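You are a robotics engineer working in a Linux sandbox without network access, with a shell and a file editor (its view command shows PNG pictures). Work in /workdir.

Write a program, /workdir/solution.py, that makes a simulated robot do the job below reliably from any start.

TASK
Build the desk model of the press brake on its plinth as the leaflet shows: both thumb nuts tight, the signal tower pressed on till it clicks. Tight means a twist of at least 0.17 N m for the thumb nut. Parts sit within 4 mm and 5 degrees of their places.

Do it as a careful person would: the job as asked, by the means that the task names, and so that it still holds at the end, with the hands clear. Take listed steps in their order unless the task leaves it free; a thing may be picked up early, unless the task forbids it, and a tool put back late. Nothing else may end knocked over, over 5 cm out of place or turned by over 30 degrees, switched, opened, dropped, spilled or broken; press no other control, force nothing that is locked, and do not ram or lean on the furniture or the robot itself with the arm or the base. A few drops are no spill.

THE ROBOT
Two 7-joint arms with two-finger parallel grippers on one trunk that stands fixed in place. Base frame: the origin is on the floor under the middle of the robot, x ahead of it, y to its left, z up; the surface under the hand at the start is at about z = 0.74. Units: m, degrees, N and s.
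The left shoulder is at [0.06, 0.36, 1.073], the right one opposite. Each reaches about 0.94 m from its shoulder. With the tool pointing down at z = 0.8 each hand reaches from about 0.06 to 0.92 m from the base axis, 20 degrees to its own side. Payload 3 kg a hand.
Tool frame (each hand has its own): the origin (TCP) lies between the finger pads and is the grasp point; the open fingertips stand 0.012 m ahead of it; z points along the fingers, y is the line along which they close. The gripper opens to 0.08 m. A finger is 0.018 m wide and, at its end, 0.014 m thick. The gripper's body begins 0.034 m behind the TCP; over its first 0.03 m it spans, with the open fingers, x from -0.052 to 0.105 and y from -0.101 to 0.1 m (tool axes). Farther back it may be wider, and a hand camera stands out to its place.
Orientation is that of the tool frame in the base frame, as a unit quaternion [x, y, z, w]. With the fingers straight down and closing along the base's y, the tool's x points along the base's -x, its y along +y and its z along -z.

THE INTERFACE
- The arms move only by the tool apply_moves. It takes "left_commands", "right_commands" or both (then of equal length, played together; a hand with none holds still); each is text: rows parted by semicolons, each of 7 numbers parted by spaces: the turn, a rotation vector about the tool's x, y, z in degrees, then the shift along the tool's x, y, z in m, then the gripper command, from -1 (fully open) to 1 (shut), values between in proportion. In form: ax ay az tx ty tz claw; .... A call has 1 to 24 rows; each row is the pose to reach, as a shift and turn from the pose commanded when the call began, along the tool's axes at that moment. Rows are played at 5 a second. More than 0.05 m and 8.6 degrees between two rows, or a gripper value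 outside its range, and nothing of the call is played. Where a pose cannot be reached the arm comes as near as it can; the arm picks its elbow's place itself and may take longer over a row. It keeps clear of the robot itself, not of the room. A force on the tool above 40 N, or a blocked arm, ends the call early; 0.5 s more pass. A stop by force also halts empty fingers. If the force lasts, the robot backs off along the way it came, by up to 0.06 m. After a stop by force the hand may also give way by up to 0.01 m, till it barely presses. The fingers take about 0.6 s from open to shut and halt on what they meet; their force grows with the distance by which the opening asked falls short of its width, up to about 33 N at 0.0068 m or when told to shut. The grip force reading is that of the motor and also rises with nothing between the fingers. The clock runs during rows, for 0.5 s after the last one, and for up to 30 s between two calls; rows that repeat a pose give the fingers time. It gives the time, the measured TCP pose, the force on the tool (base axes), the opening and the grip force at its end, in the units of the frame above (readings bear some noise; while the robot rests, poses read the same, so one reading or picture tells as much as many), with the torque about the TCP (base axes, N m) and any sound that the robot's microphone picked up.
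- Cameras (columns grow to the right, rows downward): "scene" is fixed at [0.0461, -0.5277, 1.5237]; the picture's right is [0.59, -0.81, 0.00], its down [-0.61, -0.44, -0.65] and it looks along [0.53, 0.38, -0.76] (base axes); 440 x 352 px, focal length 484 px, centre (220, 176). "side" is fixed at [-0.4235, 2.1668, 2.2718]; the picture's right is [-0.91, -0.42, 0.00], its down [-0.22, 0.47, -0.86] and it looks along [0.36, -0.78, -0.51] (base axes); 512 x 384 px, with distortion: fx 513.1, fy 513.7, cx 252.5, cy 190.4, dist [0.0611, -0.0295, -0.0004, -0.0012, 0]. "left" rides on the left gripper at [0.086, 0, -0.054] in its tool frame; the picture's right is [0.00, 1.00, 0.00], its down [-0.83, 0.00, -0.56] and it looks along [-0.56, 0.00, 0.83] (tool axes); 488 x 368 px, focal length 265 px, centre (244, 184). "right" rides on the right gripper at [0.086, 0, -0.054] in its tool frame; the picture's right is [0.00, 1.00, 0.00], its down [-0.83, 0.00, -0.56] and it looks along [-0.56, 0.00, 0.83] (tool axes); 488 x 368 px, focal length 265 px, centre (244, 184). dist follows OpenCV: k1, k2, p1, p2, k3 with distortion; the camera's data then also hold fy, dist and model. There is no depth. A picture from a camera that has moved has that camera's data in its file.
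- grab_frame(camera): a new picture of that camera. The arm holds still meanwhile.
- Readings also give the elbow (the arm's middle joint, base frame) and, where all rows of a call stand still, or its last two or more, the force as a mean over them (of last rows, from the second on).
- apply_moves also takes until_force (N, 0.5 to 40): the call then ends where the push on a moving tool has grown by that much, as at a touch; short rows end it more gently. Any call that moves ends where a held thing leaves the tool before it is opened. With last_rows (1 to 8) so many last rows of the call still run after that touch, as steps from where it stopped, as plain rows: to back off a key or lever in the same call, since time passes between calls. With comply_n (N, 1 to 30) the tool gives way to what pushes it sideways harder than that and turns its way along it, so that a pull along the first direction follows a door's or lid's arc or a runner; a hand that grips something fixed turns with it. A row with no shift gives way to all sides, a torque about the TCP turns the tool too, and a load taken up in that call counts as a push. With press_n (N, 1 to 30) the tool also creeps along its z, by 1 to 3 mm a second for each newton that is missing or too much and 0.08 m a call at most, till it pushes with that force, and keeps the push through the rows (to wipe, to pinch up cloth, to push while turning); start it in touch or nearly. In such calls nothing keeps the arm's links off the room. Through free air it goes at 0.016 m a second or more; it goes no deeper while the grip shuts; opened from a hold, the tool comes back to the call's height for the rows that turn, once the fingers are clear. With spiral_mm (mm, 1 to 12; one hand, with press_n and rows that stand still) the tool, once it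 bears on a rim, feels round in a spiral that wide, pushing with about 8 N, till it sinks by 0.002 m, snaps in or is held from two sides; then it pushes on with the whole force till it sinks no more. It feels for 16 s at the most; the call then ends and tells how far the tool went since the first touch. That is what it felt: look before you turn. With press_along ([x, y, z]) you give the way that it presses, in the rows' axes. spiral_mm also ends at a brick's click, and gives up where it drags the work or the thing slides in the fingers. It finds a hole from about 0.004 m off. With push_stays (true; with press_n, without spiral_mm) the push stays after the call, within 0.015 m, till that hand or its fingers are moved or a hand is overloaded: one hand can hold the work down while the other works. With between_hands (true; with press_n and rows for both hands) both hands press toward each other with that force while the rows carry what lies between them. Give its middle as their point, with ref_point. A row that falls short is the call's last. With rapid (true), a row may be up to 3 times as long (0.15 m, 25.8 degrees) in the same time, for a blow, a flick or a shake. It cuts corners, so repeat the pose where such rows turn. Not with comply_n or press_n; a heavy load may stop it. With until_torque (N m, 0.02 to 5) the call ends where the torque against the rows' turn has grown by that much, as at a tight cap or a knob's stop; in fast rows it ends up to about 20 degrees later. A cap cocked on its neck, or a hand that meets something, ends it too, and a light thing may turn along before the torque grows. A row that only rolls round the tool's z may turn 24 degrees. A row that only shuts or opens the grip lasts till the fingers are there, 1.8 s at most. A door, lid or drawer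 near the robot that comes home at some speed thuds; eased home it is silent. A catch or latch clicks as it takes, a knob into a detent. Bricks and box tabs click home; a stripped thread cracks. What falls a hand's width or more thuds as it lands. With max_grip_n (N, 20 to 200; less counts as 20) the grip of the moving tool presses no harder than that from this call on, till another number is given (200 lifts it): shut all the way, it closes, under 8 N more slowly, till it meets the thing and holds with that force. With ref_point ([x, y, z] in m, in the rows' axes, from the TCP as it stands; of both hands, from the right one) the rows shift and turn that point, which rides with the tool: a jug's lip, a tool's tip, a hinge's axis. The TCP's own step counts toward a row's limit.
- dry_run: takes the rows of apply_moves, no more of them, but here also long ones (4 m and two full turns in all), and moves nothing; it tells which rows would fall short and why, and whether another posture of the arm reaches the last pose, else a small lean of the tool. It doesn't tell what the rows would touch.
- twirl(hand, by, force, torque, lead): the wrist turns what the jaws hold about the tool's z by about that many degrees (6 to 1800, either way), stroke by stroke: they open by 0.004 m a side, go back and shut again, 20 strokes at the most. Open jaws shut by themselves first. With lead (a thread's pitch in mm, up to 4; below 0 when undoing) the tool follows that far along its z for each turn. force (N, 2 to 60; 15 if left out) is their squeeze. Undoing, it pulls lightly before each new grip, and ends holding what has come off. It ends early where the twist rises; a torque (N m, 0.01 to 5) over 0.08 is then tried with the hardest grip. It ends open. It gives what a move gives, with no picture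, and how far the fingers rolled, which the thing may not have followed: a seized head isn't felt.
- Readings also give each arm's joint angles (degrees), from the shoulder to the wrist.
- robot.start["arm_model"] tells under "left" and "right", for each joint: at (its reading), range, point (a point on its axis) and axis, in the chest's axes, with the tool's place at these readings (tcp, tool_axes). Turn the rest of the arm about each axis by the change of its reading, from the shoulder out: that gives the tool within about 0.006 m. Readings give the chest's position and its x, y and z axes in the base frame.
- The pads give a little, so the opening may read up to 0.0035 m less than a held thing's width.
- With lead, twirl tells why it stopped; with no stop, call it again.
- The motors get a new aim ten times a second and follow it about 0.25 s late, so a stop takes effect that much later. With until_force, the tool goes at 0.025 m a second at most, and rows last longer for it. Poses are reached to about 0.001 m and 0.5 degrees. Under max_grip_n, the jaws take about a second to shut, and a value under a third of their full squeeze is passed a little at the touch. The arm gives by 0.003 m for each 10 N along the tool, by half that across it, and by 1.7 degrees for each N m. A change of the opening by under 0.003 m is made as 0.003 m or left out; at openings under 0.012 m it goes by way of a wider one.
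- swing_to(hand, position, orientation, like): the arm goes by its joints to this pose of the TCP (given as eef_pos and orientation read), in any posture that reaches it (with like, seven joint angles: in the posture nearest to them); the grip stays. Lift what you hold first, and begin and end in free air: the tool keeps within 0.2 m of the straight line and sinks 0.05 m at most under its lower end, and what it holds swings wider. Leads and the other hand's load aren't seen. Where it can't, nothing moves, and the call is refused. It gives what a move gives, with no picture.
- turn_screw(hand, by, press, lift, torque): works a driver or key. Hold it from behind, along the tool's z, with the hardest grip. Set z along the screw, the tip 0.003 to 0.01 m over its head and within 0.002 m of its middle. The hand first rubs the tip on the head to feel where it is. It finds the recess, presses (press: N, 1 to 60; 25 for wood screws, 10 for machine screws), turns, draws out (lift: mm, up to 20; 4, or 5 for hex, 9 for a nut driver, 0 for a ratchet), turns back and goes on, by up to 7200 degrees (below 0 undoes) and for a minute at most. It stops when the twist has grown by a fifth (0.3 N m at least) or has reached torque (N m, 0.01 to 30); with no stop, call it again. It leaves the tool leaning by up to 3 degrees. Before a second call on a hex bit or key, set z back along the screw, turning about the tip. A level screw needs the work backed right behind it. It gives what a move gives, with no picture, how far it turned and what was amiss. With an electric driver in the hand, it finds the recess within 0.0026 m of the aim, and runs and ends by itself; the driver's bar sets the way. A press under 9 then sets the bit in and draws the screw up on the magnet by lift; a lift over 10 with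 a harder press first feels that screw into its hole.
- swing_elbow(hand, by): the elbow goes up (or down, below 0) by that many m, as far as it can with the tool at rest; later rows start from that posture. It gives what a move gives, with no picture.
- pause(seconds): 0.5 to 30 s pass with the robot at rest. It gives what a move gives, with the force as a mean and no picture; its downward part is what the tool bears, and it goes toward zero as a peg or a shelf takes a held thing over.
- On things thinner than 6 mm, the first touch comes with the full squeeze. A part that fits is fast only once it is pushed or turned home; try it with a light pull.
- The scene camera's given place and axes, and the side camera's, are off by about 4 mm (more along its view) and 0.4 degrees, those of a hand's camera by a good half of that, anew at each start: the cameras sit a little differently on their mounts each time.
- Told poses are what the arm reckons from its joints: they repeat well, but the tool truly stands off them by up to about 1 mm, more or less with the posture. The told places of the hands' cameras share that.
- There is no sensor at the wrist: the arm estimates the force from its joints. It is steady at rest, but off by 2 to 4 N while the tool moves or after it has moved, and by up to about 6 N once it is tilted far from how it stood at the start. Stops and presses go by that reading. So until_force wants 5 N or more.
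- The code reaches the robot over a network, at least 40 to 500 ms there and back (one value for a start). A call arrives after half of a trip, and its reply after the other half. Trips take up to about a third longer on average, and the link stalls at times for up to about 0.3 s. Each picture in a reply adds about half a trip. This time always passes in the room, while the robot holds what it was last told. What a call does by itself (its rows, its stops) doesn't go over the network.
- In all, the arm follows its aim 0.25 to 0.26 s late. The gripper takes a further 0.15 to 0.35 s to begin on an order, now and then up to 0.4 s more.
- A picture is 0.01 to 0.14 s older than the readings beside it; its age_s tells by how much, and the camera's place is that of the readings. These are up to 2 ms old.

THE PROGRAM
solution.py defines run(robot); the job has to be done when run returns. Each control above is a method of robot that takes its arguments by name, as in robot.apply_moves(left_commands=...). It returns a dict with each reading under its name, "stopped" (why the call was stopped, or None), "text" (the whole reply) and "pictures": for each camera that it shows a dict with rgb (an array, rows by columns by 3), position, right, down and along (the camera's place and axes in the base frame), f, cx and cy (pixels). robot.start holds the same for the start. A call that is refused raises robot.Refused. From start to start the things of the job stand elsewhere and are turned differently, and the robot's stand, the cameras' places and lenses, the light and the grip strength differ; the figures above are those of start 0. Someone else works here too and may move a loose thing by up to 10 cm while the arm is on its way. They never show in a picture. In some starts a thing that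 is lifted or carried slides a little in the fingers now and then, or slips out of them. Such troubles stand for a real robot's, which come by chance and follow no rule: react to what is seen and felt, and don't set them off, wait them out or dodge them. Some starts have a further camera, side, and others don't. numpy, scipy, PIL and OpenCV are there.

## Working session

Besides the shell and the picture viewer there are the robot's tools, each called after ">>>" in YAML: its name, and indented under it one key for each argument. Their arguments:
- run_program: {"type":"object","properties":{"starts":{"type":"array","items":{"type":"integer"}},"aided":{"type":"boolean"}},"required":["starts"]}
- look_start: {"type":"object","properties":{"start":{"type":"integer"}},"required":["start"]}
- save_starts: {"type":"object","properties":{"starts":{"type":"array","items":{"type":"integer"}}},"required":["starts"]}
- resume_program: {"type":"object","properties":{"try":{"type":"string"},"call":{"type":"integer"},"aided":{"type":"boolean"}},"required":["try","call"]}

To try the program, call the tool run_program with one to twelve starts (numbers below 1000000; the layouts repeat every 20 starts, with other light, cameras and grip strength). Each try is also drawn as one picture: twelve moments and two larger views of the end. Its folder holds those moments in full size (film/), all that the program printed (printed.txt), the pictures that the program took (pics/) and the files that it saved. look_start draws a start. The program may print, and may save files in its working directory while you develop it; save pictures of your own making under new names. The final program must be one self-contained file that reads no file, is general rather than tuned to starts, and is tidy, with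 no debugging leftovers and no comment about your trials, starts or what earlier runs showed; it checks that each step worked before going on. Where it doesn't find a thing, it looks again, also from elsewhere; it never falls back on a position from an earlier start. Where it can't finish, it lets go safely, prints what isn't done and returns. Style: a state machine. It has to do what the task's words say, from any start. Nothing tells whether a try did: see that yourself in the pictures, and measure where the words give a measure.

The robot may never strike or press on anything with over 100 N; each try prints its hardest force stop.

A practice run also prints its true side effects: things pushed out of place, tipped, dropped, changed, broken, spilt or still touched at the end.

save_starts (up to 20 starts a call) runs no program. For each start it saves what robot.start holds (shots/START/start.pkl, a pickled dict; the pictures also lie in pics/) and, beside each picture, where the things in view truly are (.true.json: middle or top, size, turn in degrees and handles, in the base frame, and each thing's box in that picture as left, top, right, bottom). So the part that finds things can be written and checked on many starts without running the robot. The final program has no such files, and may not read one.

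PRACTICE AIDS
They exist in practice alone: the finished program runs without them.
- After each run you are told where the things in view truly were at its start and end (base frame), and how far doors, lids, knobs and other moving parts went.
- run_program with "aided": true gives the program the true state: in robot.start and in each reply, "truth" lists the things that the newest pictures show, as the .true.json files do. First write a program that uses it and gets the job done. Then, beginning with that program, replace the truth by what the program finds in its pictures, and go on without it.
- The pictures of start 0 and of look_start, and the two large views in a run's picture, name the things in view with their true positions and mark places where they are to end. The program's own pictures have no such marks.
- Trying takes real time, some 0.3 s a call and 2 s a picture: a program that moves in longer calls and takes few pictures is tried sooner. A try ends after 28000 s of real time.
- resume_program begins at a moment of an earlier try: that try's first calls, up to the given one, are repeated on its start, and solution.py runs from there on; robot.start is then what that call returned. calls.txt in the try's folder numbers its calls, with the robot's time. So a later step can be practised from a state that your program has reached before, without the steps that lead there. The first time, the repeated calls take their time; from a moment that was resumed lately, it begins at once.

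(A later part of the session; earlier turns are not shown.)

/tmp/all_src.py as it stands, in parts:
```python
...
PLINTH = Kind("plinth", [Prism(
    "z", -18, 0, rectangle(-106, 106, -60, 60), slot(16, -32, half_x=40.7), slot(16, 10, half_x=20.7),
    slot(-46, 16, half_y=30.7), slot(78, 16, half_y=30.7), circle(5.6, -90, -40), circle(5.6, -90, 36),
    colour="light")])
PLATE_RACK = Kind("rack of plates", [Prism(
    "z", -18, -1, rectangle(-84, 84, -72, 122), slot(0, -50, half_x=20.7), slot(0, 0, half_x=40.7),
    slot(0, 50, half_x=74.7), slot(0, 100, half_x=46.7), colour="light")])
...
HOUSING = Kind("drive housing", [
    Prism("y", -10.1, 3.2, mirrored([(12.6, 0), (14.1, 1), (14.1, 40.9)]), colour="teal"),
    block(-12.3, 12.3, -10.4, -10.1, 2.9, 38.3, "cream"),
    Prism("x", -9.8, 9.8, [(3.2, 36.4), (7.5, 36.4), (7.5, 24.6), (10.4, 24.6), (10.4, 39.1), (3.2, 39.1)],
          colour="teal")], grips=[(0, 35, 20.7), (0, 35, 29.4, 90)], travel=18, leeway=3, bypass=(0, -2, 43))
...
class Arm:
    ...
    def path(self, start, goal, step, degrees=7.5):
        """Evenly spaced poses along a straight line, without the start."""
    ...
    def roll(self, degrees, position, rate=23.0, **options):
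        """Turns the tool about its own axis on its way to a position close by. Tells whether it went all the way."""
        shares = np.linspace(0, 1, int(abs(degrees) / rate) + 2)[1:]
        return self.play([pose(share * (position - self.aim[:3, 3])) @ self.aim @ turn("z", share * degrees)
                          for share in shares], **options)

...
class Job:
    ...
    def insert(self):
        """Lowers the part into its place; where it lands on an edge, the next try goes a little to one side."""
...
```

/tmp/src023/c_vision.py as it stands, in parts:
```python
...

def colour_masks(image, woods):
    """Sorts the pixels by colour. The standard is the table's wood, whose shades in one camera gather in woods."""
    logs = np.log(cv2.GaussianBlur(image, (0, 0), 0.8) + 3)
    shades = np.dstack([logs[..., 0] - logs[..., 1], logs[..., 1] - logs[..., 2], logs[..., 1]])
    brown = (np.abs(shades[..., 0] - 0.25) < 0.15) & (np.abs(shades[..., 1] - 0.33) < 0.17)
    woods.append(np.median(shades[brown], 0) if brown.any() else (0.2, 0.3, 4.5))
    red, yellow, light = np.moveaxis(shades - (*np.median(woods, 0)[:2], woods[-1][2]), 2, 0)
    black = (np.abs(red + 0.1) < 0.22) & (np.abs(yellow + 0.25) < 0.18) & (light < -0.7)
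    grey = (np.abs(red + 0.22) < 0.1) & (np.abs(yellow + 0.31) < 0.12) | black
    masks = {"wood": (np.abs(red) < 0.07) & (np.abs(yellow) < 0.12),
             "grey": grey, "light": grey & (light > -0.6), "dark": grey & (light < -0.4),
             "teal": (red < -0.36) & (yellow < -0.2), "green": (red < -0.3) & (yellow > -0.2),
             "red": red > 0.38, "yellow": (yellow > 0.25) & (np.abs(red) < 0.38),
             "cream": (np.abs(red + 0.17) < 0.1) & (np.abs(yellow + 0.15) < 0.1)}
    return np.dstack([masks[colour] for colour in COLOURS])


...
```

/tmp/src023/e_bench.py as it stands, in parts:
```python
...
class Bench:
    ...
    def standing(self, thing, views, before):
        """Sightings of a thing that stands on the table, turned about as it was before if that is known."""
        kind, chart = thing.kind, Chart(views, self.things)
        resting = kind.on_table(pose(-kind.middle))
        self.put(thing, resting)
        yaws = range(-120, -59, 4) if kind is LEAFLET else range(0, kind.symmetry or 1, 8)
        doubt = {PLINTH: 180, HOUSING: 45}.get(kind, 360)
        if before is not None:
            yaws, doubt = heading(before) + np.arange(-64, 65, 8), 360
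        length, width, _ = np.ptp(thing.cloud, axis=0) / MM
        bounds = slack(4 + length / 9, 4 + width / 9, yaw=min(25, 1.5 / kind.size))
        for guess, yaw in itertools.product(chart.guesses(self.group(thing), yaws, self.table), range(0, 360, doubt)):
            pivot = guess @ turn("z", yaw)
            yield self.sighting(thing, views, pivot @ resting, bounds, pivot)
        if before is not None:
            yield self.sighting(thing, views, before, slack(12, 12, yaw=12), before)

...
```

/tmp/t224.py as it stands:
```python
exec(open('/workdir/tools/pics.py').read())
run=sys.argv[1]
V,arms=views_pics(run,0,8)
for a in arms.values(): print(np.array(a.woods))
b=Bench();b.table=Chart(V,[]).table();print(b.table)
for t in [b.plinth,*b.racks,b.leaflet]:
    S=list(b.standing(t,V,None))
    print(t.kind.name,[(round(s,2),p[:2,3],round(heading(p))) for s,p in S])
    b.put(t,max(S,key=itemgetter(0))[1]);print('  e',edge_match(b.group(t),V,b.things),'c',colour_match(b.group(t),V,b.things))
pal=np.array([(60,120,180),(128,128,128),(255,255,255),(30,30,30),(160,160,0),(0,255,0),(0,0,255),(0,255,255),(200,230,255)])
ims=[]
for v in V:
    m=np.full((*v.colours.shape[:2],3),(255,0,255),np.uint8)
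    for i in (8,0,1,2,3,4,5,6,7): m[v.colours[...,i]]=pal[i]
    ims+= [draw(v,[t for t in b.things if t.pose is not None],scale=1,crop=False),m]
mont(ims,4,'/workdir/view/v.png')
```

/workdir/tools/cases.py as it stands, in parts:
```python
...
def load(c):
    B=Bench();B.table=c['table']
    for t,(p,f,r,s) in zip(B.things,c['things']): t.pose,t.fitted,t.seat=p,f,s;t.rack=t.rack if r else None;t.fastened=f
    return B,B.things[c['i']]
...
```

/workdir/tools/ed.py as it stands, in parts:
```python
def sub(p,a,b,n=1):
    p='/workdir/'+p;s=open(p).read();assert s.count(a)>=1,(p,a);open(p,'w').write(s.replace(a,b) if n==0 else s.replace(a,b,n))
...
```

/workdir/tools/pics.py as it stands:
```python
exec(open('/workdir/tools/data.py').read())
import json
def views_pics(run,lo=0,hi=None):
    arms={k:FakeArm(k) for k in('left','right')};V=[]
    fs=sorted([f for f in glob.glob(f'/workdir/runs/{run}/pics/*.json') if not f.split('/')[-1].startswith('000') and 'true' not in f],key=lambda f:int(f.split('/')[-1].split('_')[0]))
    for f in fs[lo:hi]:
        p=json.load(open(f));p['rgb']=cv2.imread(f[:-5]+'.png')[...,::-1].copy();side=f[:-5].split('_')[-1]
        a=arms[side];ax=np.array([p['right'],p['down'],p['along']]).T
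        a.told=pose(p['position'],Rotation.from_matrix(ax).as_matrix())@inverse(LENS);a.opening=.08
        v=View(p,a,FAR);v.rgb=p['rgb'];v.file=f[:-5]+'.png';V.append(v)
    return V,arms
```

View /workdir/view/v.png

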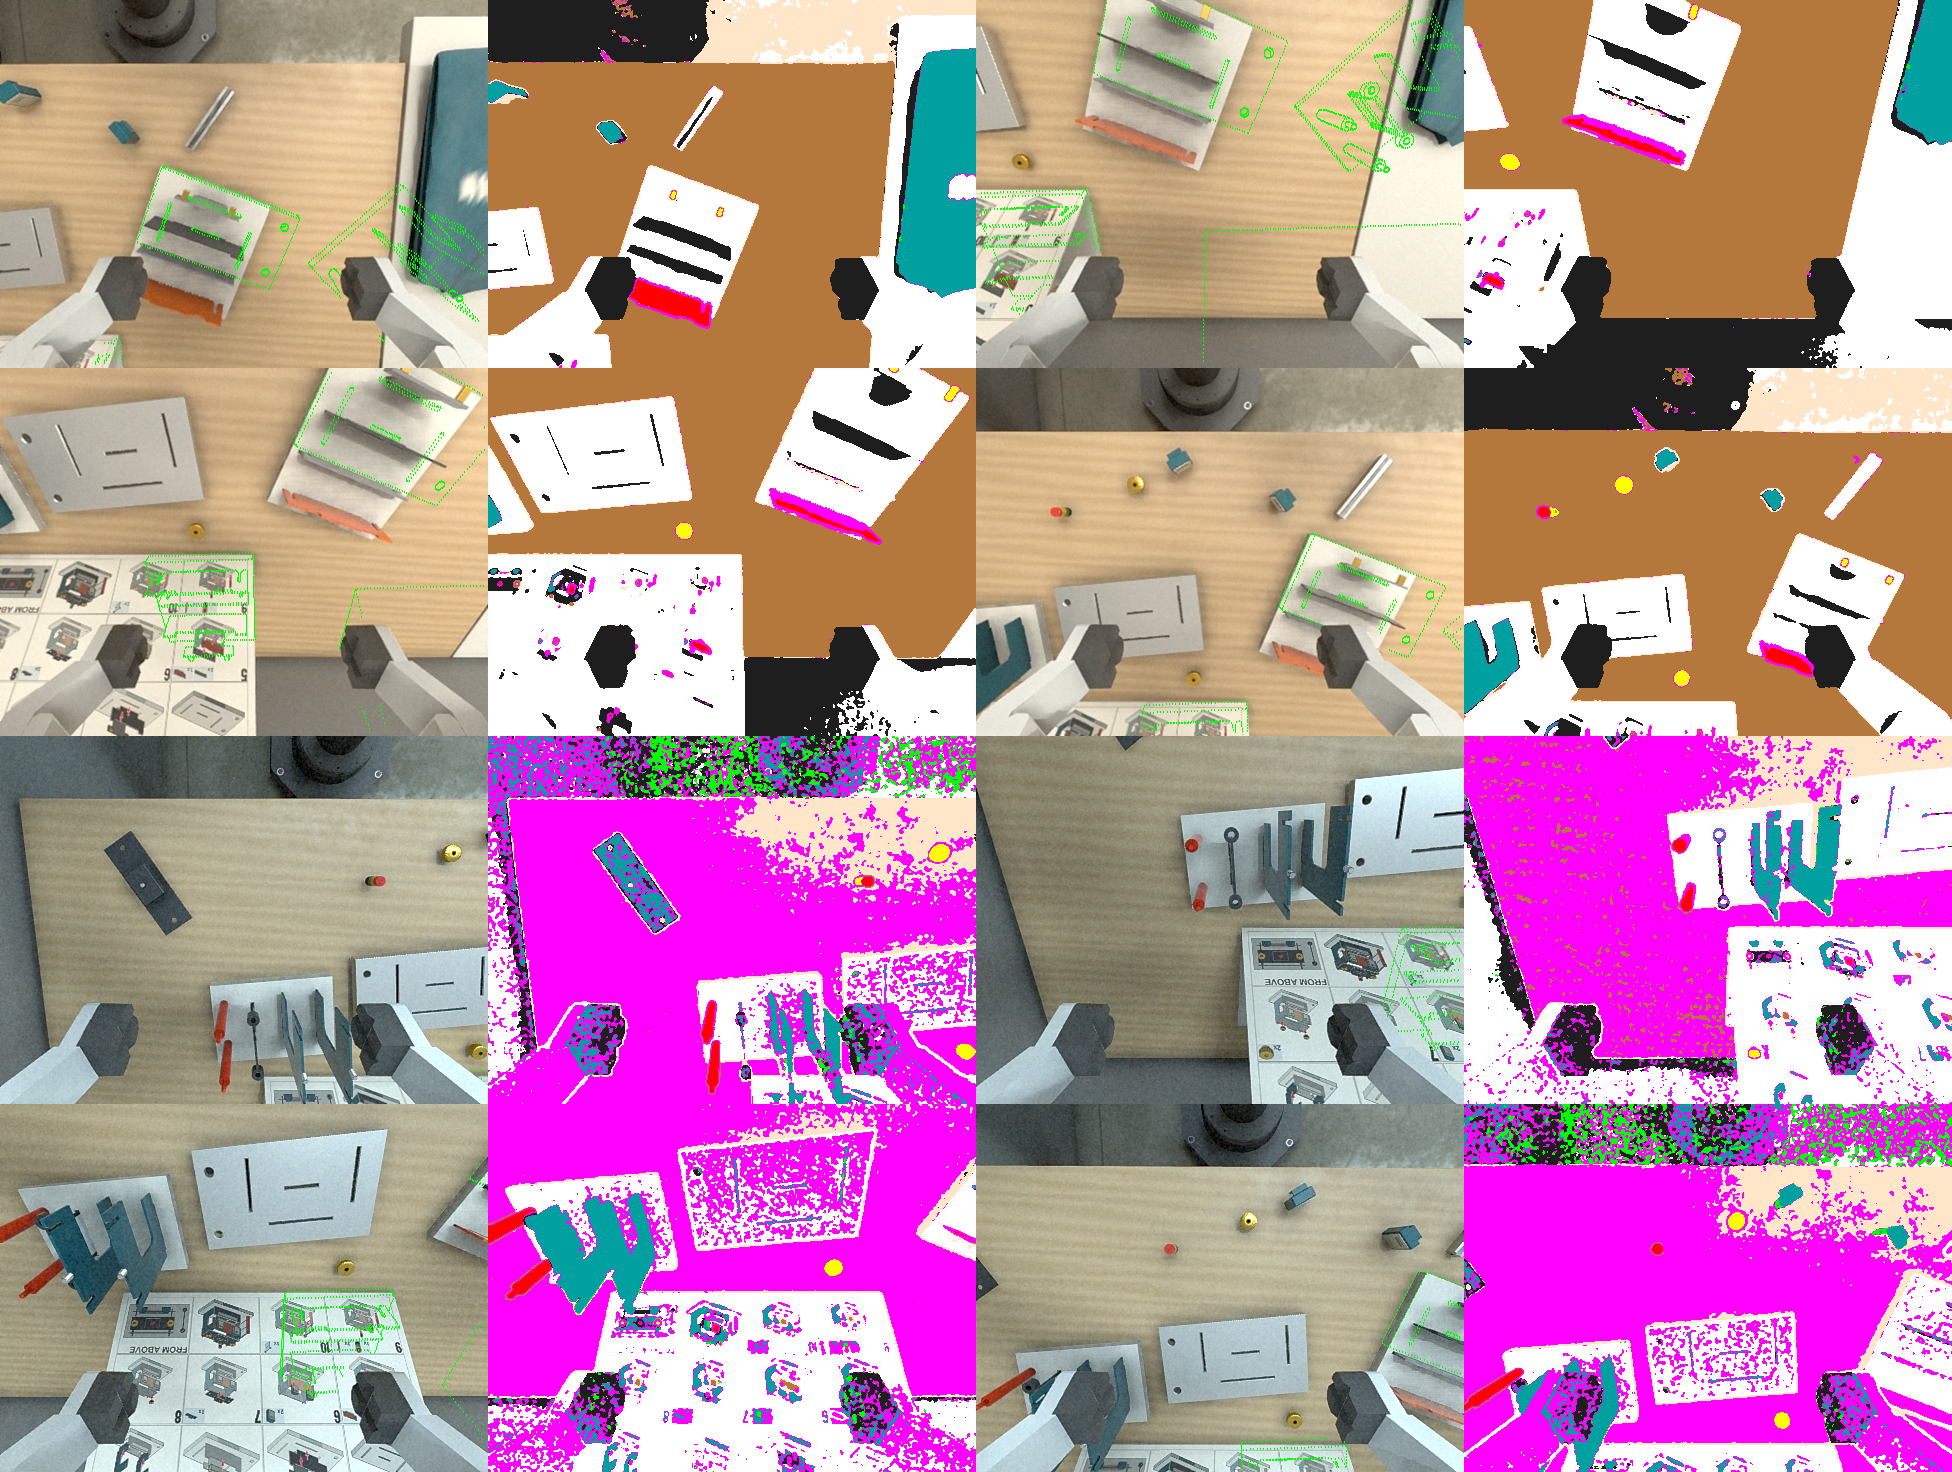

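```bash
cd /workdir && python /tmp/t224.py 024_start231
```

```text
[[0.2  0.26 4.62]
 [0.21 0.27 4.71]
 [0.21 0.28 4.6 ]
 [0.2  0.26 4.65]]
[[0.11 0.24 4.4 ]
 [0.1  0.24 4.52]
 [0.11 0.24 4.38]
 [0.11 0.24 4.45]]
(array([ 0.35, -0.58]), array([1.05, 0.61]))
plinth [(np.float64(0.38), array([0.6 , 0.01]), 90), (np.float64(0.65), array([0.6 , 0.01]), -90), (np.float64(0.38), array([0.6 , 0.01]), 90), (np.float64(0.66), array([0.6 , 0.01]), -90), (np.float64(0.52), array([0.6 , 0.01]), -90), (np.float64(0.29), array([ 0.6 , -0.02]), 90)]
  e 0.6757957231048423 c 0.9697313038760961
rack of plates [(np.float64(0.24), array([0.61, 0.28]), -26), (np.float64(0.22), array([0.63, 0.27]), -25), (np.float64(0.16), array([0.62, 0.31]), 150)]
  e 0.31701564702499224 c 0.7720766069804791
rack of frames [(np.float64(0.54), array([ 0.62, -0.28]), -98), (np.float64(0.13), array([ 0.69, -0.25]), -6), (np.float64(0.26), array([0.86, 0.27]), 93)]
  e 0.6531317617769878 c 0.8336177379791415
leaflet [(np.float64(0.53), array([0.82, 0.12]), -89), (np.float64(0.59), array([0.81, 0.12]), -87), (np.float64(0.51), array([0.82, 0.12]), -90)]
  e 0.6421200542728452 c 0.9232153569272917
```

View /workdir/view/v.png

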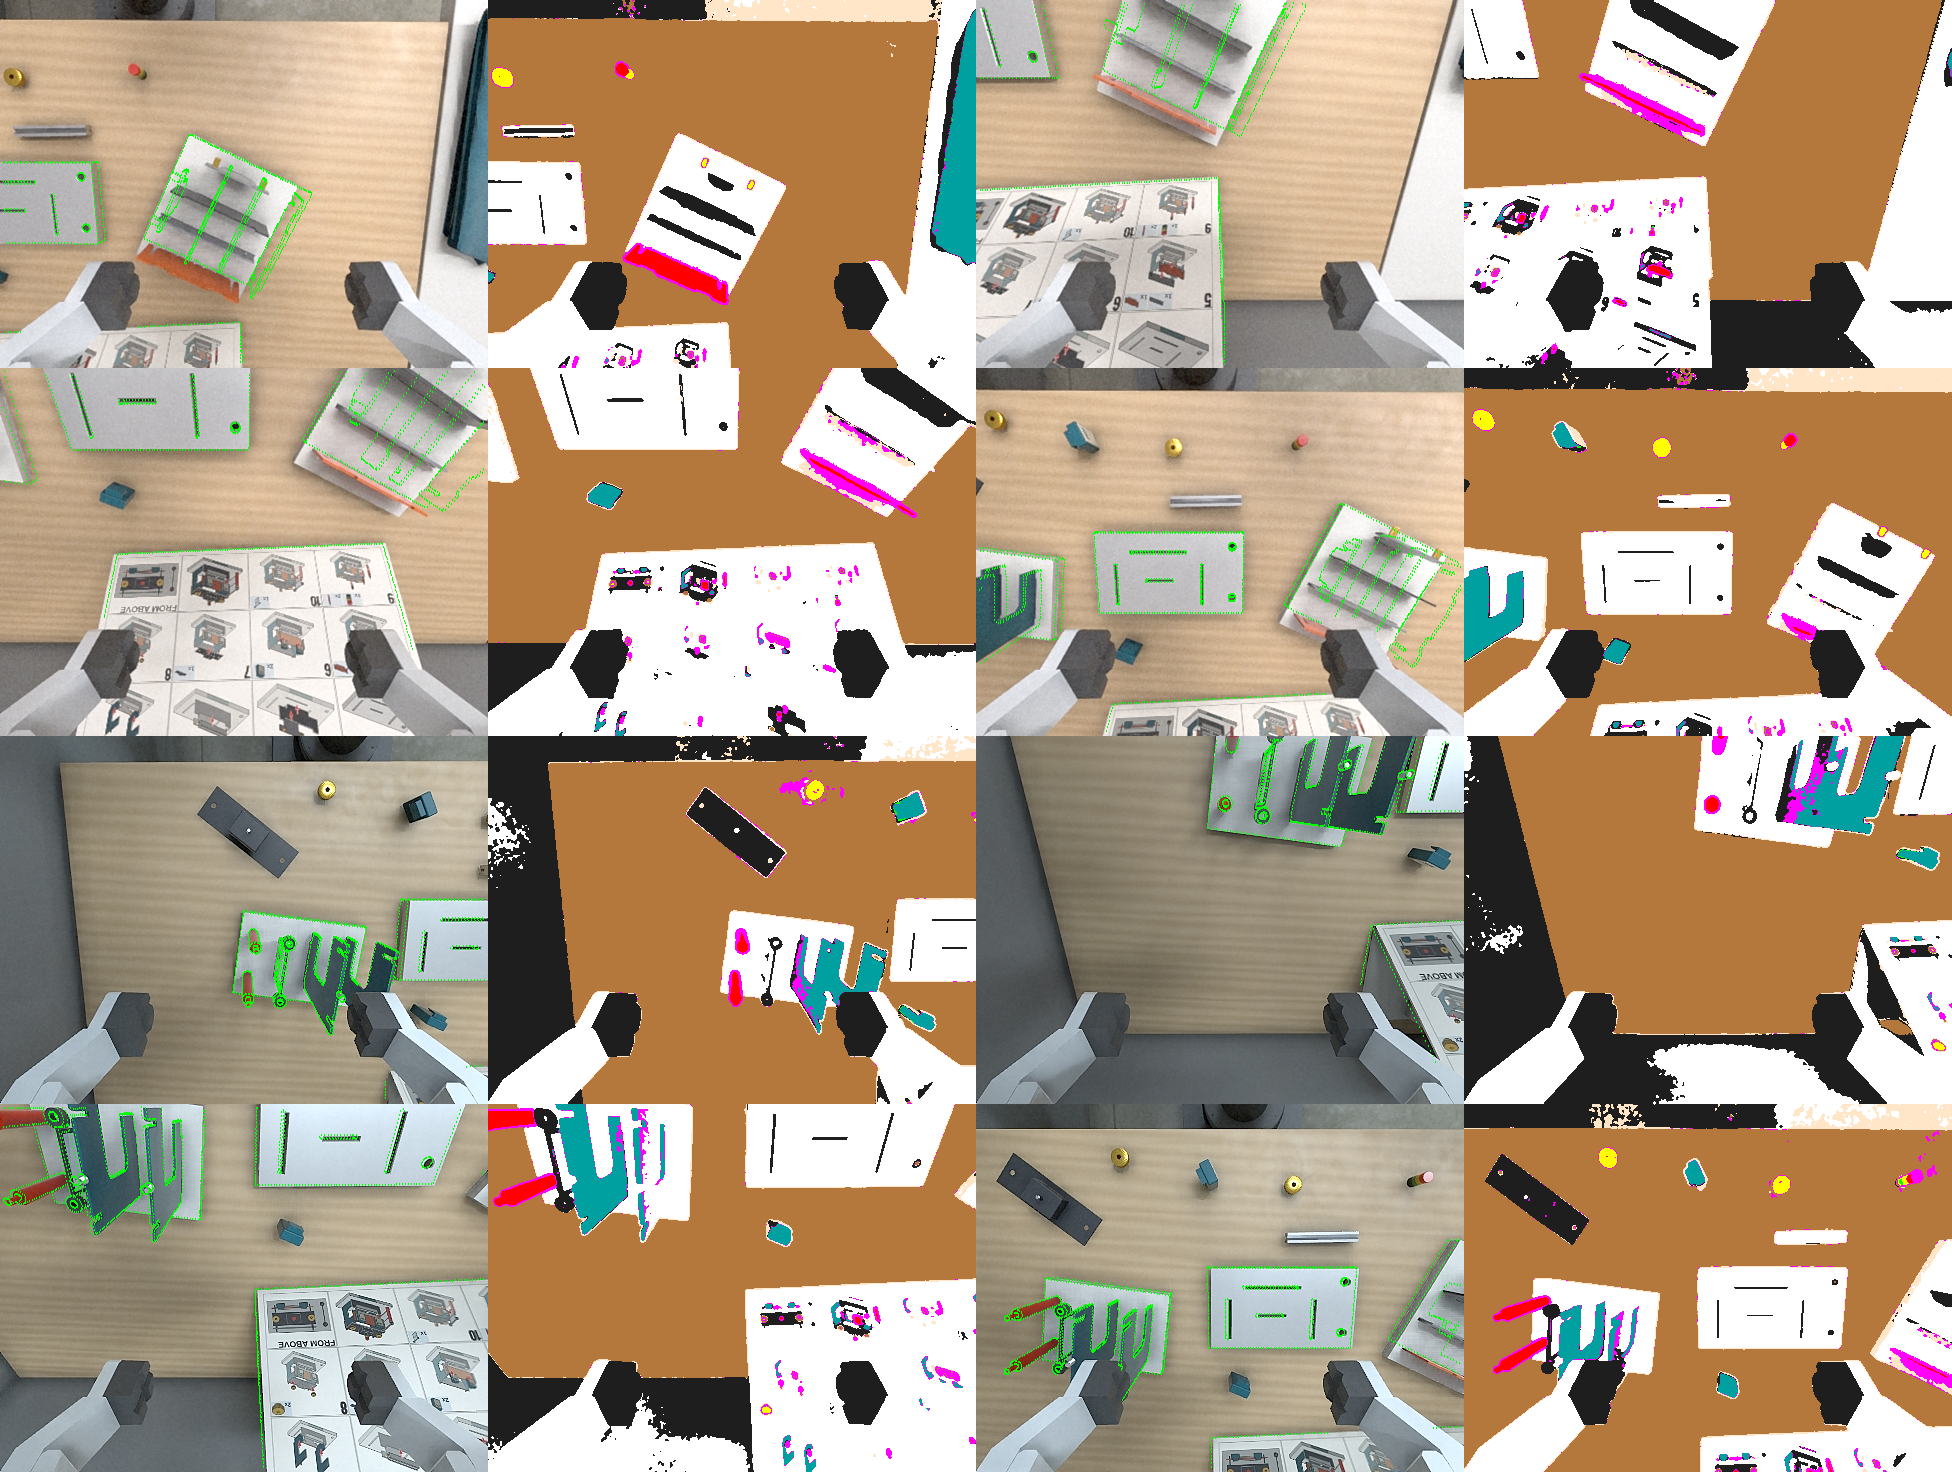

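```bash
cd /workdir && ls -d runs/*/pics | wc -l; for d in runs/02[0-4]*; do echo -n "$(basename $d):$(ls $d/pics 2>/dev/null| wc -l) "; done; df -h /workdir | tail -1; ls shots/0 shots/0/pics
```

```text
139
020_start160:46 020_start161:46 020_start162:46 020_start164:46 020_start166:46 020_start169:46 020_start170:46 020_start171:46 020_start173:46 020_start176:46 020_start177:46 020_start179:46 021_start160:178 021_start161:152 021_start162:160 021_start164:174 021_start166:88 021_start169:78 021_start170:178 021_start171:158 021_start173:154 021_start176:122 021_start177:130 021_start178:146 022_start180:254 022_start181:204 022_start183:210 022_start185:302 022_start187:290 022_start188:220 022_start189:314 022_start192:270 022_start194:266 022_start195:228 022_start196:204 022_start197:222 023_start202:222 023_start203:234 023_start204:210 023_start206:218 023_start207:280 023_start209:214 023_start210:260 023_start211:328 023_start212:220 023_start213:210 023_start218:208 023_start219:232 024_start220:222 024_start221:260 024_start222:224 024_start223:244 024_start224:56 024_start225:254 024_start226:218 024_start227:302 024_start228:216 024_start229:210 024_start230:238 024_start231:214 /dev/vda        252G  9.3G   72G  12% /
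shots/0:
pics
start.pkl

shots/0/pics:
000_left.json
000_left.png
000_left.true.json
000_right.json
000_right.png
000_right.true.json
000_scene.json
000_scene.png
000_scene.true.json
000_side.json
000_side.png
000_side.true.json
```

>>> save_starts:
  starts: [1000,1001,1002,1003,1004,1005,1006,1007,1008,1009,1010,1011,1012,1013,1014,1015,1016,1017,1018,1019]

```text
shots/1000: start.pkl, pics/000_scene.true.json, pics/000_right.true.json, pics/000_left.true.json, pics/000_side.true.json
shots/1001: start.pkl, pics/000_scene.true.json, pics/000_right.true.json, pics/000_left.true.json, pics/000_side.true.json
shots/1002: start.pkl, pics/000_scene.true.json, pics/000_right.true.json, pics/000_left.true.json, pics/000_side.true.json
shots/1003: start.pkl, pics/000_scene.true.json, pics/000_right.true.json, pics/000_left.true.json, pics/000_side.true.json
shots/1004: start.pkl, pics/000_scene.true.json, pics/000_right.true.json, pics/000_left.true.json, pics/000_side.true.json
shots/1005: start.pkl, pics/000_scene.true.json, pics/000_right.true.json, pics/000_left.true.json, pics/000_side.true.json
shots/1006: start.pkl, pics/000_scene.true.json, pics/000_right.true.json, pics/000_left.true.json, pics/000_side.true.json
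shots/1007: start.pkl, pics/000_scene.true.json, pics/000_right.true.json, pics/000_left.true.json, pics/000_side.true.json
shots/1008: start.pkl, pics/000_scene.true.json, pics/000_right.true.json, pics/000_left.true.json, pics/000_side.true.json
shots/1009: start.pkl, pics/000_scene.true.json, pics/000_right.true.json, pics/000_left.true.json, pics/000_side.true.json
shots/1010: start.pkl, pics/000_scene.true.json, pics/000_right.true.json, pics/000_left.true.json, pics/000_side.true.json
shots/1011: start.pkl, pics/000_scene.true.json, pics/000_right.true.json, pics/000_left.true.json, pics/000_side.true.json
shots/1012: start.pkl, pics/000_scene.true.json, pics/000_right.true.json, pics/000_left.true.json, pics/000_side.true.json
shots/1013: start.pkl, pics/000_scene.true.json, pics/000_right.true.json, pics/000_left.true.json, pics/000_side.true.json
shots/1014: start.pkl, pics/000_scene.true.json, pics/000_right.true.json, pics/000_left.true.json, pics/000_side.true.json
shots/1015: start.pkl, pics/000_scene.true.json, pics/000_right.true.json, pics/000_left.true.json, pics/000_side.true.json
shots/1016: start.pkl, pics/000_scene.true.json, pics/000_right.true.json, pics/000_left.true.json, pics/000_side.true.json
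shots/1017: start.pkl, pics/000_scene.true.json, pics/000_right.true.json, pics/000_left.true.json, pics/000_side.true.json
shots/1018: start.pkl, pics/000_scene.true.json, pics/000_right.true.json, pics/000_left.true.json, pics/000_side.true.json
shots/1019: start.pkl, pics/000_scene.true.json, pics/000_right.true.json, pics/000_left.true.json, pics/000_side.true.json
```

```bash
cd /workdir && cat > /tmp/cs.py <<'E'
import glob,cv2,numpy as np,json,pickle
np.set_printoptions(precision=2,suppress=True,linewidth=170)
seen=set();R=[]
dirs=sorted(glob.glob('runs/*/pics'),reverse=True)+sorted(glob.glob('shots/*/pics'))
for d in dirs:
    st=d.split('/')[1].split('start')[-1]
    if st in seen: continue
    seen.add(st)
    for side in('left','right'):
        fs=sorted(glob.glob(d+f'/*_{side}.png'),key=lambda f:int(f.split('/')[-1].split('_')[0]))
        fs=fs[1:5] or fs[:1]
        G=[];W=[]
        for f in fs:
            im=cv2.GaussianBlur(cv2.imread(f)[...,::-1].astype(np.float32),(0,0),1.0);l=np.log(im+3)
            s=np.dstack([l[...,0]-l[...,1],l[...,1]-l[...,2],l[...,1]])
            g=np.median(np.vstack([s[335:360,20:50].reshape(-1,3),s[335:360,-50:-20].reshape(-1,3)]),0)
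            r=s[...,:2]-g[:2]
            m=(np.abs(r[...,0]-.24)<.14)&(np.abs(r[...,1]-.32)<.17)
            G.append(g);W.append(np.r_[np.median(s[m],0),m.mean()])
        if G: R.append((st,side,np.median(G,0),np.median(W,0),np.std(G,0)))
pickle.dump(R,open('/tmp/cs.pkl','wb'))
G=np.array([r[2] for r in R]);W=np.array([r[3] for r in R]);D=W[:,:3]-G
print(len(R))
for n,A in(('grey',G),('wood',W),('diff',D),('gsd',np.array([r[4] for r in R]))): print(n);print(np.percentile(A,[0,1,5,50,95,99,100],axis=0).T)
print(np.corrcoef(D[:,0],D[:,1]))
for i in np.argsort(W[:,0])[:8]: print(R[i])
for i in np.argsort(D[:,0]+D[:,1])[[0,1,2,3,-4,-3,-2,-1]]: print(R[i])
E
python /tmp/cs.py
```

```text
282
grey
[[-0.16 -0.1  -0.05  0.01  0.07  0.13  0.17]
 [-0.14 -0.07 -0.05  0.01  0.07  0.1   0.23]
 [ 4.05  4.14  4.33  4.65  4.91  4.98  5.26]]
wood
[[0.05 0.12 0.16 0.23 0.28 0.31 0.34]
 [0.15 0.22 0.25 0.32 0.38 0.4  0.42]
 [3.77 4.09 4.26 4.48 4.73 4.85 4.95]
 [0.13 0.22 0.44 0.51 0.61 0.64 0.66]]
diff
[[ 0.12  0.14  0.2   0.22  0.22  0.23  0.23]
 [ 0.19  0.2   0.28  0.3   0.31  0.32  0.32]
 [-0.55 -0.42 -0.37 -0.18  0.14  0.23  0.38]]
gsd
[[0.   0.   0.   0.   0.01 0.03 0.04]
 [0.   0.   0.   0.01 0.01 0.02 0.05]
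 [0.   0.   0.   0.09 0.19 0.22 0.26]]
[[1.   0.95]
 [0.95 1.  ]]
('224', 'right', array([-0.16, -0.05,  4.82], dtype=float32), array([0.05, 0.25, 4.43, 0.51]), array([0.01, 0.01, 0.1 ], dtype=float32))
('177', 'left', array([-0.14, -0.14,  4.86], dtype=float32), array([0.08, 0.15, 4.75, 0.47]), array([0.  , 0.01, 0.18], dtype=float32))
('231', 'right', array([-0.12, -0.07,  4.82], dtype=float32), array([0.1 , 0.22, 4.54, 0.54]), array([0.01, 0.01, 0.07], dtype=float32))
('219', 'left', array([-0.09, -0.09,  4.84], dtype=float32), array([0.13, 0.21, 4.68, 0.48]), array([0.01, 0.01, 0.14], dtype=float32))
('220', 'left', array([-0.09, -0.08,  4.58], dtype=float32), array([0.13, 0.22, 4.38, 0.5 ]), array([0.01, 0.01, 0.06], dtype=float32))
('229', 'right', array([-0.08, -0.04,  4.36], dtype=float32), array([0.13, 0.26, 4.39, 0.49]), array([0.01, 0.01, 0.09], dtype=float32))
('223', 'right', array([-0.07, -0.06,  4.94], dtype=float32), array([0.14, 0.24, 4.54, 0.48]), array([0. , 0. , 0.2], dtype=float32))
('1013', 'right', array([-0.07, -0.05,  4.45], dtype=float32), array([0.14, 0.25, 4.44, 0.58]), array([0., 0., 0.], dtype=float32))
('71', 'left', array([0.17, 0.23, 4.17], dtype=float32), array([0.29, 0.42, 4.07, 0.25]), array([0.03, 0.04, 0.21], dtype=float32))
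('51', 'left', array([0.13, 0.19, 4.28], dtype=float32), array([0.26, 0.38, 3.95, 0.3 ]), array([0.03, 0.05, 0.21], dtype=float32))
('31', 'left', array([0.11, 0.11, 4.09], dtype=float32), array([0.25, 0.31, 3.77, 0.27]), array([0.04, 0.05, 0.26], dtype=float32))
('30', 'right', array([0.05, 0.05, 4.05], dtype=float32), array([0.19, 0.26, 4.21, 0.13]), array([0.03, 0.02, 0.03], dtype=float32))
('162', 'right', array([0.  , 0.03, 4.6 ], dtype=float32), array([0.23, 0.35, 4.32, 0.47]), array([0.  , 0.01, 0.09], dtype=float32))
('5', 'right', array([-0.01,  0.01,  4.57], dtype=float32), array([0.22, 0.33, 4.35, 0.59]), array([0., 0., 0.], dtype=float32))
('194', 'left', array([0.08, 0.06, 4.68], dtype=float32), array([0.31, 0.38, 4.54, 0.46]), array([0.01, 0.01, 0.19], dtype=float32))
('36', 'right', array([0.03, 0.03, 4.33], dtype=float32), array([0.25, 0.35, 4.09, 0.53]), array([0.  , 0.01, 0.09], dtype=float32))
```

>>> save_starts:
  starts: [220,223,224,229,231,202,203,204,1020,1021,1022,1023,1024,1025,1026,1027,1028,1029,1030,1031]

```text
shots/220: start.pkl, pics/000_scene.true.json, pics/000_right.true.json, pics/000_left.true.json, pics/000_side.true.json
shots/223: start.pkl, pics/000_scene.true.json, pics/000_right.true.json, pics/000_left.true.json, pics/000_side.true.json
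shots/224: start.pkl, pics/000_scene.true.json, pics/000_right.true.json, pics/000_left.true.json, pics/000_side.true.json
shots/229: start.pkl, pics/000_scene.true.json, pics/000_right.true.json, pics/000_left.true.json, pics/000_side.true.json
shots/231: start.pkl, pics/000_scene.true.json, pics/000_right.true.json, pics/000_left.true.json, pics/000_side.true.json
shots/202: start.pkl, pics/000_scene.true.json, pics/000_right.true.json, pics/000_left.true.json, pics/000_side.true.json
shots/203: start.pkl, pics/000_scene.true.json, pics/000_right.true.json, pics/000_left.true.json, pics/000_side.true.json
shots/204: start.pkl, pics/000_scene.true.json, pics/000_right.true.json, pics/000_left.true.json, pics/000_side.true.json
shots/1020: start.pkl, pics/000_scene.true.json, pics/000_right.true.json, pics/000_left.true.json, pics/000_side.true.json
shots/1021: start.pkl, pics/000_scene.true.json, pics/000_right.true.json, pics/000_left.true.json, pics/000_side.true.json
shots/1022: start.pkl, pics/000_scene.true.json, pics/000_right.true.json, pics/000_left.true.json, pics/000_side.true.json
shots/1023: start.pkl, pics/000_scene.true.json, pics/000_right.true.json, pics/000_left.true.json, pics/000_side.true.json
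shots/1024: start.pkl, pics/000_scene.true.json, pics/000_right.true.json, pics/000_left.true.json, pics/000_side.true.json
shots/1025: start.pkl, pics/000_scene.true.json, pics/000_right.true.json, pics/000_left.true.json, pics/000_side.true.json
shots/1026: start.pkl, pics/000_scene.true.json, pics/000_right.true.json, pics/000_left.true.json, pics/000_side.true.json
shots/1027: start.pkl, pics/000_scene.true.json, pics/000_right.true.json, pics/000_left.true.json, pics/000_side.true.json
shots/1028: start.pkl, pics/000_scene.true.json, pics/000_right.true.json, pics/000_left.true.json, pics/000_side.true.json
shots/1029: start.pkl, pics/000_scene.true.json, pics/000_right.true.json, pics/000_left.true.json, pics/000_side.true.json
shots/1030: start.pkl, pics/000_scene.true.json, pics/000_right.true.json, pics/000_left.true.json, pics/000_side.true.json
shots/1031: start.pkl, pics/000_scene.true.json, pics/000_right.true.json, pics/000_left.true.json, pics/000_side.true.json
```

```bash
cd /workdir && python - <<'E'
import cv2,numpy as np,pickle
for r,s in [('024',220),('024',224),('024',231),('023',202),('023',203)]:
    for side in('left','right'):
        a=cv2.imread(f'runs/{r}_start{s}/pics/000_{side}.png').astype(float);b=cv2.imread(f'shots/{s}/pics/000_{side}.png').astype(float)
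        print(s,side,a.mean((0,1)).round(1),b.mean((0,1)).round(1),np.abs(a-b).mean().round(1))
R=pickle.load(open('/tmp/cs.pkl','rb'))
for lo,hi in[(0,20),(20,100),(100,180),(180,220),(220,240),(1000,1100)]:
    G=np.array([r[2] for r in R if lo<=int(r[0])<hi]);print(lo,len(G),G.mean(0).round(3),G.std(0).round(3))
E
```

```text
220 left [70.8 75.2 77.1] [70.8 75.2 77.1] 0.0
220 right [59.7 70.8 84. ] [59.7 70.8 84. ] 0.0
224 left [ 74.6  98.8 116.9] [ 74.6  98.8 116.9] 0.0
224 right [70.6 82.6 81.7] [70.6 82.6 81.7] 0.0
231 left [ 92.5 103.  114.5] [ 92.5 103.  114.5] 0.0
231 right [82.6 91.1 92.9] [82.6 91.1 92.9] 0.0
202 left [76.1 90.3 99.7] [76.1 90.3 99.7] 0.0
202 right [49.2 62.4 76.1] [49.2 62.4 76.1] 0.0
203 left [ 72.6  94.6 117.9] [ 72.6  94.6 117.9] 0.0
203 right [56.8 75.3 93.4] [56.8 75.3 93.4] 0.0
0 40 [0.015 0.02  4.504] [0.032 0.034 0.147]
20 32 [0.014 0.028 4.625] [0.051 0.06  0.299]
100 98 [0.009 0.013 4.696] [0.035 0.037 0.128]
180 48 [0.021 0.022 4.706] [0.041 0.044 0.123]
220 24 [-0.034 -0.017  4.702] [0.044 0.034 0.139]
1000 40 [0.009 0.016 4.521] [0.035 0.029 0.138]
```

```bash
cd /workdir && python - <<'E'
import cv2,numpy as np,glob
np.set_printoptions(precision=2,suppress=True,linewidth=170)
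def g(f):
    raw=cv2.imread(f)[...,::-1].astype(np.float32);im=cv2.GaussianBlur(raw,(0,0),1.0);l=np.log(im+3)
    s=np.dstack([l[...,0]-l[...,1],l[...,1]-l[...,2],l[...,1]])
    return np.r_[np.median(np.vstack([s[335:360,20:50].reshape(-1,3),s[335:360,-50:-20].reshape(-1,3)]),0),np.median(np.abs(raw-im))]
for d in sorted(glob.glob('runs/02[34]*/pics')):
    o=[]
    for side in('left','right'):
        fs=sorted(glob.glob(d+f'/*_{side}.png'),key=lambda f:int(f.split('/')[-1].split('_')[0]))
        o+=[g(fs[0]),g(fs[2])]
    print(d[5:17],*o)
E
```

```text
023_start202 [-0.05 -0.    4.59  1.07] [-0.06 -0.02  4.63  1.02] [0.04 0.04 4.26 0.58] [0.04 0.03 4.43 0.57]
023_start203 [0.07 0.08 4.42 1.28] [0.05 0.05 4.59 1.25] [0.05 0.07 4.53 0.71] [0.05 0.07 4.55 0.67]
023_start204 [0.06 0.08 4.41 1.09] [0.04 0.06 4.66 1.07] [0.05 0.09 4.48 1.49] [0.03 0.06 4.6  1.46]
023_start206 [0.01 0.05 4.31 0.61] [-0.    0.04  4.4   0.58] [0.04 0.04 4.51 1.13] [0.04 0.04 4.65 1.08]
023_start207 [0.02 0.04 4.47 0.74] [0.01 0.02 4.67 0.62] [0.02 0.02 4.58 0.71] [0.02 0.02 4.66 0.54]
023_start209 [-0.03 -0.05  4.28  0.64] [-0.03 -0.06  4.56  0.6 ] [-0.05 -0.06  4.58  0.71] [-0.05 -0.06  4.6   0.68]
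023_start210 [-0.02  0.02  4.68  0.93] [-0.03  0.01  4.73  0.82] [0.03 0.05 4.55 0.59] [0.02 0.05 4.56 0.52]
023_start211 [0.09 0.03 4.28 0.95] [0.06 0.   4.46 0.92] [0.13 0.06 4.48 0.81] [0.14 0.06 4.49 0.74]
023_start212 [0.01 0.01 4.85 1.17] [0.01 0.01 4.82 1.04] [0.01 0.01 4.57 0.6 ] [0.02 0.02 4.75 0.6 ]
023_start213 [ 0.03 -0.    4.57  0.76] [ 0.01 -0.02  4.59  0.65] [0.03 0.02 4.73 0.62] [0.03 0.02 4.68 0.56]
023_start218 [0.02 0.03 4.66 0.63] [-0.    0.    4.82  0.59] [0.01 0.01 4.96 1.44] [0.01 0.01 4.78 1.34]
023_start219 [-0.09 -0.08  4.59  0.59] [-0.09 -0.09  4.78  0.51] [ 0.02 -0.01  4.48  1.39] [ 0.   -0.03  4.79  1.44]
024_start220 [-0.09 -0.07  4.41  0.99] [-0.1  -0.08  4.61  0.91] [ 0.02 -0.02  4.6   0.85] [ 0.02 -0.02  4.7   0.8 ]
024_start221 [-0.01  0.02  4.44  1.03] [-0.03 -0.    4.71  0.95] [-0.02  0.02  4.43  0.9 ] [-0.02  0.02  4.51  0.85]
024_start222 [0.   0.05 4.39 1.43] [-0.    0.03  4.53  1.38] [0.01 0.05 4.63 0.52] [0.01 0.05 4.66 0.48]
024_start223 [0.01 0.01 4.61 1.08] [ 0.01 -0.    4.57  1.  ] [-0.08 -0.06  4.84  1.17] [-0.07 -0.06  4.67  1.1 ]
024_start224 [0.02 0.09 4.5  1.02] [0.01 0.07 4.7  0.95] [-0.16 -0.04  4.65  1.54] [-0.17 -0.05  4.82  1.53]
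024_start225 [0.   0.02 4.59 1.24] [-0.02 -0.01  4.72  1.19] [-0.04 -0.02  4.83  0.61] [-0.04 -0.02  4.78  0.5 ]
024_start226 [-0.06 -0.02  4.51  1.35] [-0.06 -0.03  4.68  1.28] [-0.06 -0.03  4.4   1.08] [-0.06 -0.03  4.59  1.06]
024_start227 [-0.01  0.    4.29  0.79] [-0.02 -0.01  4.52  0.71] [-0.01 -0.01  4.56  0.7 ] [-0.   -0.01  4.61  0.48]
024_start228 [-0.    0.    4.42  1.22] [-0.01 -0.01  4.71  1.15] [-0.02  0.01  4.3   1.58] [-0.01  0.01  4.39  1.51]
024_start229 [-0.01 -0.01  4.27  1.23] [-0.02 -0.03  4.52  1.26] [-0.07 -0.03  4.3   0.78] [-0.08 -0.04  4.27  0.71]
024_start230 [-0.02 -0.02  4.6   0.66] [-0.01 -0.02  4.6   0.6 ] [ 0.   -0.03  4.94  0.63] [ 0.01 -0.03  4.8   0.61]
024_start231 [ 0.01 -0.01  4.51  1.42] [-0.01 -0.03  4.8   1.34] [-0.12 -0.07  4.77  0.91] [-0.12 -0.07  4.84  0.82]
```

```bash
cd /workdir && cat tools/ed.py && python - <<'E'
import sys;sys.path.insert(0,'tools')
from ed import *
sub('src/c_vision.py','''def colour_masks(image, woods):''','''def wood_hue(shades):
    """The hue of the table's wood under any colour cast: the most common one that lies a known step from grey."""
    counts = cv2.GaussianBlur(cv2.calcHist([shades], (0, 1), None, (100, 100), (-1, 1, -1, 1)), (0, 0), 1)
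    pairs = counts * np.roll(counts, (11, 15), (0, 1))
    return np.add(np.unravel_index(pairs.argmax(), pairs.shape), 0.5) / 50 - 1


def colour_masks(image, woods):''')
sub('src/c_vision.py','''    brown = (np.abs(shades[..., 0] - 0.25) < 0.15) & (np.abs(shades[..., 1] - 0.33) < 0.17)
    woods.append(np.median(shades[brown], 0) if brown.any() else (0.2, 0.3, 4.5))
''','''    hue = np.median(woods, 0)[:2] if woods else wood_hue(shades)
    brown = (np.abs(shades[..., :2] - hue) < (0.11, 0.15)).all(2)
    woods.append(np.median(shades[brown], 0) if brown.any() else (*hue, 4.5))
''')
sub('src/e_bench.py','{PLINTH: 180, HOUSING: 45}','{PLINTH: 180, PLATE_RACK: 90, HOUSING: 45}')
E
python /tmp/t224.py 024_start231;python /tmp/t224.py 024_start224; cat shots/0/pics/000_scene.true.json | head -30
```

```text
def sub(p,a,b,n=1):
    p='/workdir/'+p;s=open(p).read();assert s.count(a)>=1,(p,a);open(p,'w').write(s.replace(a,b) if n==0 else s.replace(a,b,n))
def between(p,a,b,new):
    p='/workdir/'+p;s=open(p).read();i=s.index(a);j=s.index(b,i) if b else len(s);open(p,'w').write(s[:i]+new+s[j:])
[[0.2  0.26 4.62]
 [0.21 0.27 4.71]
 [0.21 0.28 4.6 ]
 [0.2  0.26 4.65]]
[[0.09 0.22 4.5 ]
 [0.1  0.22 4.58]
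 [0.1  0.23 4.42]
 [0.1  0.22 4.58]]
(array([ 0.35, -0.58]), array([1.05, 0.61]))
plinth [(np.float64(0.38), array([0.6 , 0.01]), 90), (np.float64(0.65), array([0.6 , 0.01]), -90), (np.float64(0.37), array([0.6 , 0.01]), 90), (np.float64(0.65), array([0.6 , 0.01]), -90), (np.float64(0.52), array([0.6 , 0.01]), -90), (np.float64(0.28), array([ 0.6 , -0.02]), 90)]
  e 0.6750239378420521 c 0.9654215143315835
rack of plates [(np.float64(0.24), array([0.61, 0.28]), -26), (np.float64(0.43), array([0.64, 0.28]), 65), (np.float64(0.21), array([0.62, 0.31]), 154), (np.float64(0.61), array([0.6, 0.3]), -116), (np.float64(0.22), array([0.63, 0.27]), -25), (np.float64(0.43), array([0.64, 0.28]), 65), (np.float64(0.2), array([0.62, 0.3 ]), 154), (np.float64(0.6), array([0.6, 0.3]), -116), (np.float64(0.19), array([0.58, 0.32]), 155), (np.float64(0.34), array([0.55, 0.32]), -116), (np.float64(0.24), array([0.6 , 0.29]), -26), (np.float64(0.34), array([0.6, 0.3]), 64)]
  e 0.6929725338429389 c 0.8843804082322946
rack of frames [(np.float64(0.54), array([ 0.62, -0.28]), -97), (np.float64(0.13), array([ 0.68, -0.25]), -7), (np.float64(0.25), array([0.87, 0.27]), 94)]
  e 0.654705864221733 c 0.8174790522866371
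leaflet [(np.float64(0.53), array([0.82, 0.12]), -89), (np.float64(0.59), array([0.81, 0.12]), -87), (np.float64(0.52), array([0.82, 0.12]), -90)]
  e 0.6426134873153077 c 0.9213851284722306
[[0.23 0.38 4.63]
 [0.23 0.38 4.63]
 [0.23 0.39 4.62]
 [0.23 0.37 4.74]]
[[0.04 0.24 4.51]
 [0.05 0.25 4.25]
 [0.05 0.25 4.36]
 [0.05 0.24 4.62]]
(array([ 0.4 , -0.64]), array([1.1 , 0.56]))
plinth [(np.float64(0.52), array([ 0.67, -0.05]), 95), (np.float64(0.3), array([ 0.67, -0.05]), -84), (np.float64(0.51), array([ 0.67, -0.05]), 96), (np.float64(0.3), array([ 0.67, -0.05]), -84), (np.float64(0.26), array([ 0.67, -0.03]), 95), (np.float64(0.22), array([ 0.67, -0.02]), -84)]
  e 0.5410514920527102 c 0.9540403425990591
rack of plates [(np.float64(0.52), array([0.64, 0.26]), -111), (np.float64(0.26), array([0.65, 0.25]), -21), (np.float64(0.39), array([0.69, 0.25]), 69), (np.float64(0.2), array([0.66, 0.28]), 159), (np.float64(0.2), array([0.66, 0.27]), 159), (np.float64(0.49), array([0.64, 0.27]), -111), (np.float64(0.25), array([0.65, 0.25]), -21), (np.float64(0.36), array([0.69, 0.25]), 69), (np.float64(0.23), array([0.66, 0.24]), -21), (np.float64(0.38), array([0.69, 0.25]), 69), (np.float64(0.18), array([0.67, 0.27]), 159), (np.float64(0.52), array([0.64, 0.26]), -111)]
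  e 0.5722011932475899 c 0.9098591774688793
rack of frames [(np.float64(0.43), array([ 0.72, -0.31]), -86), (np.float64(0.25), array([0.88, 0.07]), 92), (np.float64(0.19), array([0.89, 0.06]), 176)]
  e 0.5487118593090793 c 0.7801179306449574
leaflet [(np.float64(0.58), array([ 0.82, -0.09]), -90), (np.float64(0.59), array([ 0.82, -0.09]), -90), (np.float64(0.36), array([ 0.82, -0.06]), -90)]
  e 0.6336908976071705 c 0.928742158162479
{"time_s": 0.0, "things": [{"name": "model plinth", "centre": [0.579, -0.025, 0.749], "size": [0.212, 0.12, 0.018], "yaw": -84.0, "tilt": 0, "foot_top_z": [0.74, 0.758], "box": [121, 119, 233, 195]}, {"name": "model bed", "centre": [0.63, 0.24, 0.772], "size": [0.14, 0.003, 0.059], "yaw": -112.0, "tilt": 0, "foot_top_z": [0.743, 0.802], "box": [103, 88, 119, 110]}, {"name": "model die", "centre": [0.756, -0.07, 0.748], "size": [0.1, 0.014, 0.016], "yaw": 115.0, "tilt": 0, "foot_top_z": [0.74, 0.756], "box": [219, 112, 262, 126]}, {"name": "model back gauge", "centre": [0.577, 0.261, 0.774], "size": [0.088, 0.016, 0.063], "yaw": -112.0, "tilt": 1, "foot_top_z": [0.743, 0.806], "box": [85, 97, 91, 107]}, {"name": "side frame", "centre": [0.627, -0.225, 0.815], "size": [0.006, 0.098, 0.145], "yaw": -87.0, "tilt": 1, "foot_top_z": [0.743, 0.888], "box": [257, 133, 283, 192]}, {"name": "side frame", "centre": [0.629, -0.275, 0.815], "size": [0.006, 0.098, 0.145], "yaw": -87.0, "tilt": 1, "foot_top_z": [0.743, 0.888], "box": [280, 134, 308, 203]}, {"name": "tie bar", "centre": [0.677, 0.221, 0.762], "size": [0.148, 0.003, 0.037], "yaw": -112.0, "tilt": 0, "foot_top_z": [0.743, 0.78], "box": [119, 77, 139, 104]}, {"name": "model ram", "centre": [0.722, 0.203, 0.775], "size": [0.148, 0.003, 0.064], "yaw": -112.0, "tilt": 1, "foot_top_z": [0.743, 0.807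], "box": [132, 60, 157, 96]}, {"name": "drive housing", "centre": [0.441, -0.096, 0.76], "size": [0.03, 0.021, 0.041], "yaw": -165.0, "tilt": 0, "foot_top_z": [0.74, 0.781], "box": [152, 196, 167, 220]}, {"name": "drive housing", "centre": [0.463, 0.026, 0.76], "size": [0.03, 0.021, 0.041], "yaw": -114.0, "tilt": 0, "foot_top_z": [0.74, 0.781], "box": [114, 163, 129, 186]}, {"name": "top cover", "centre": [0.48, -0.341, 0.754], "size": [0.148, 0.048, 0.029], "yaw": 159.0, "tilt": 0, "foot_top_z": [0.74, 0.769], "box": [237, 236, 316, 294]}, {"name": "fence post", "centre": [0.611, -0.364, 0.796], "size": [0.014, 0.014, 0.106], "yaw": -87.0, "tilt": 0, "foot_top_z": [0.743, 0.849], "box": [320, 188, 334, 221]}, {"name": "fence post", "centre": [0.675, -0.361, 0.796], "size": [0.014, 0.014, 0.106], "yaw": -87.0, "tilt": 0, "foot_top_z": [0.743, 0.849], "box": [334, 166, 348, 199]}, {"name": "fence panel", "centre": [0.641, -0.321, 0.781], "size": [0.016, 0.092, 0.076], "yaw": -87.0, "tilt": 0, "foot_top_z": [0.743, 0.819], "box": [302, 163, 329, 209]}, {"name": "thumb nut", "centre": [0.475, -0.26, 0.747], "size": [0.024, 0.024, 0.014], "yaw": -46.0, "tilt": 0, "foot_top_z": [0.74, 0.754], "box": [233, 235, 246, 248]}, {"name": "thumb nut", "centre": [0.748, -0.377, 0.747], "size": [0.024, 0.024, 0.014], "yaw": 77.0, "tilt": 0, "foot_top_z": [0.74, 0.754], "box": [353, 175, 365, 186]}]}
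```

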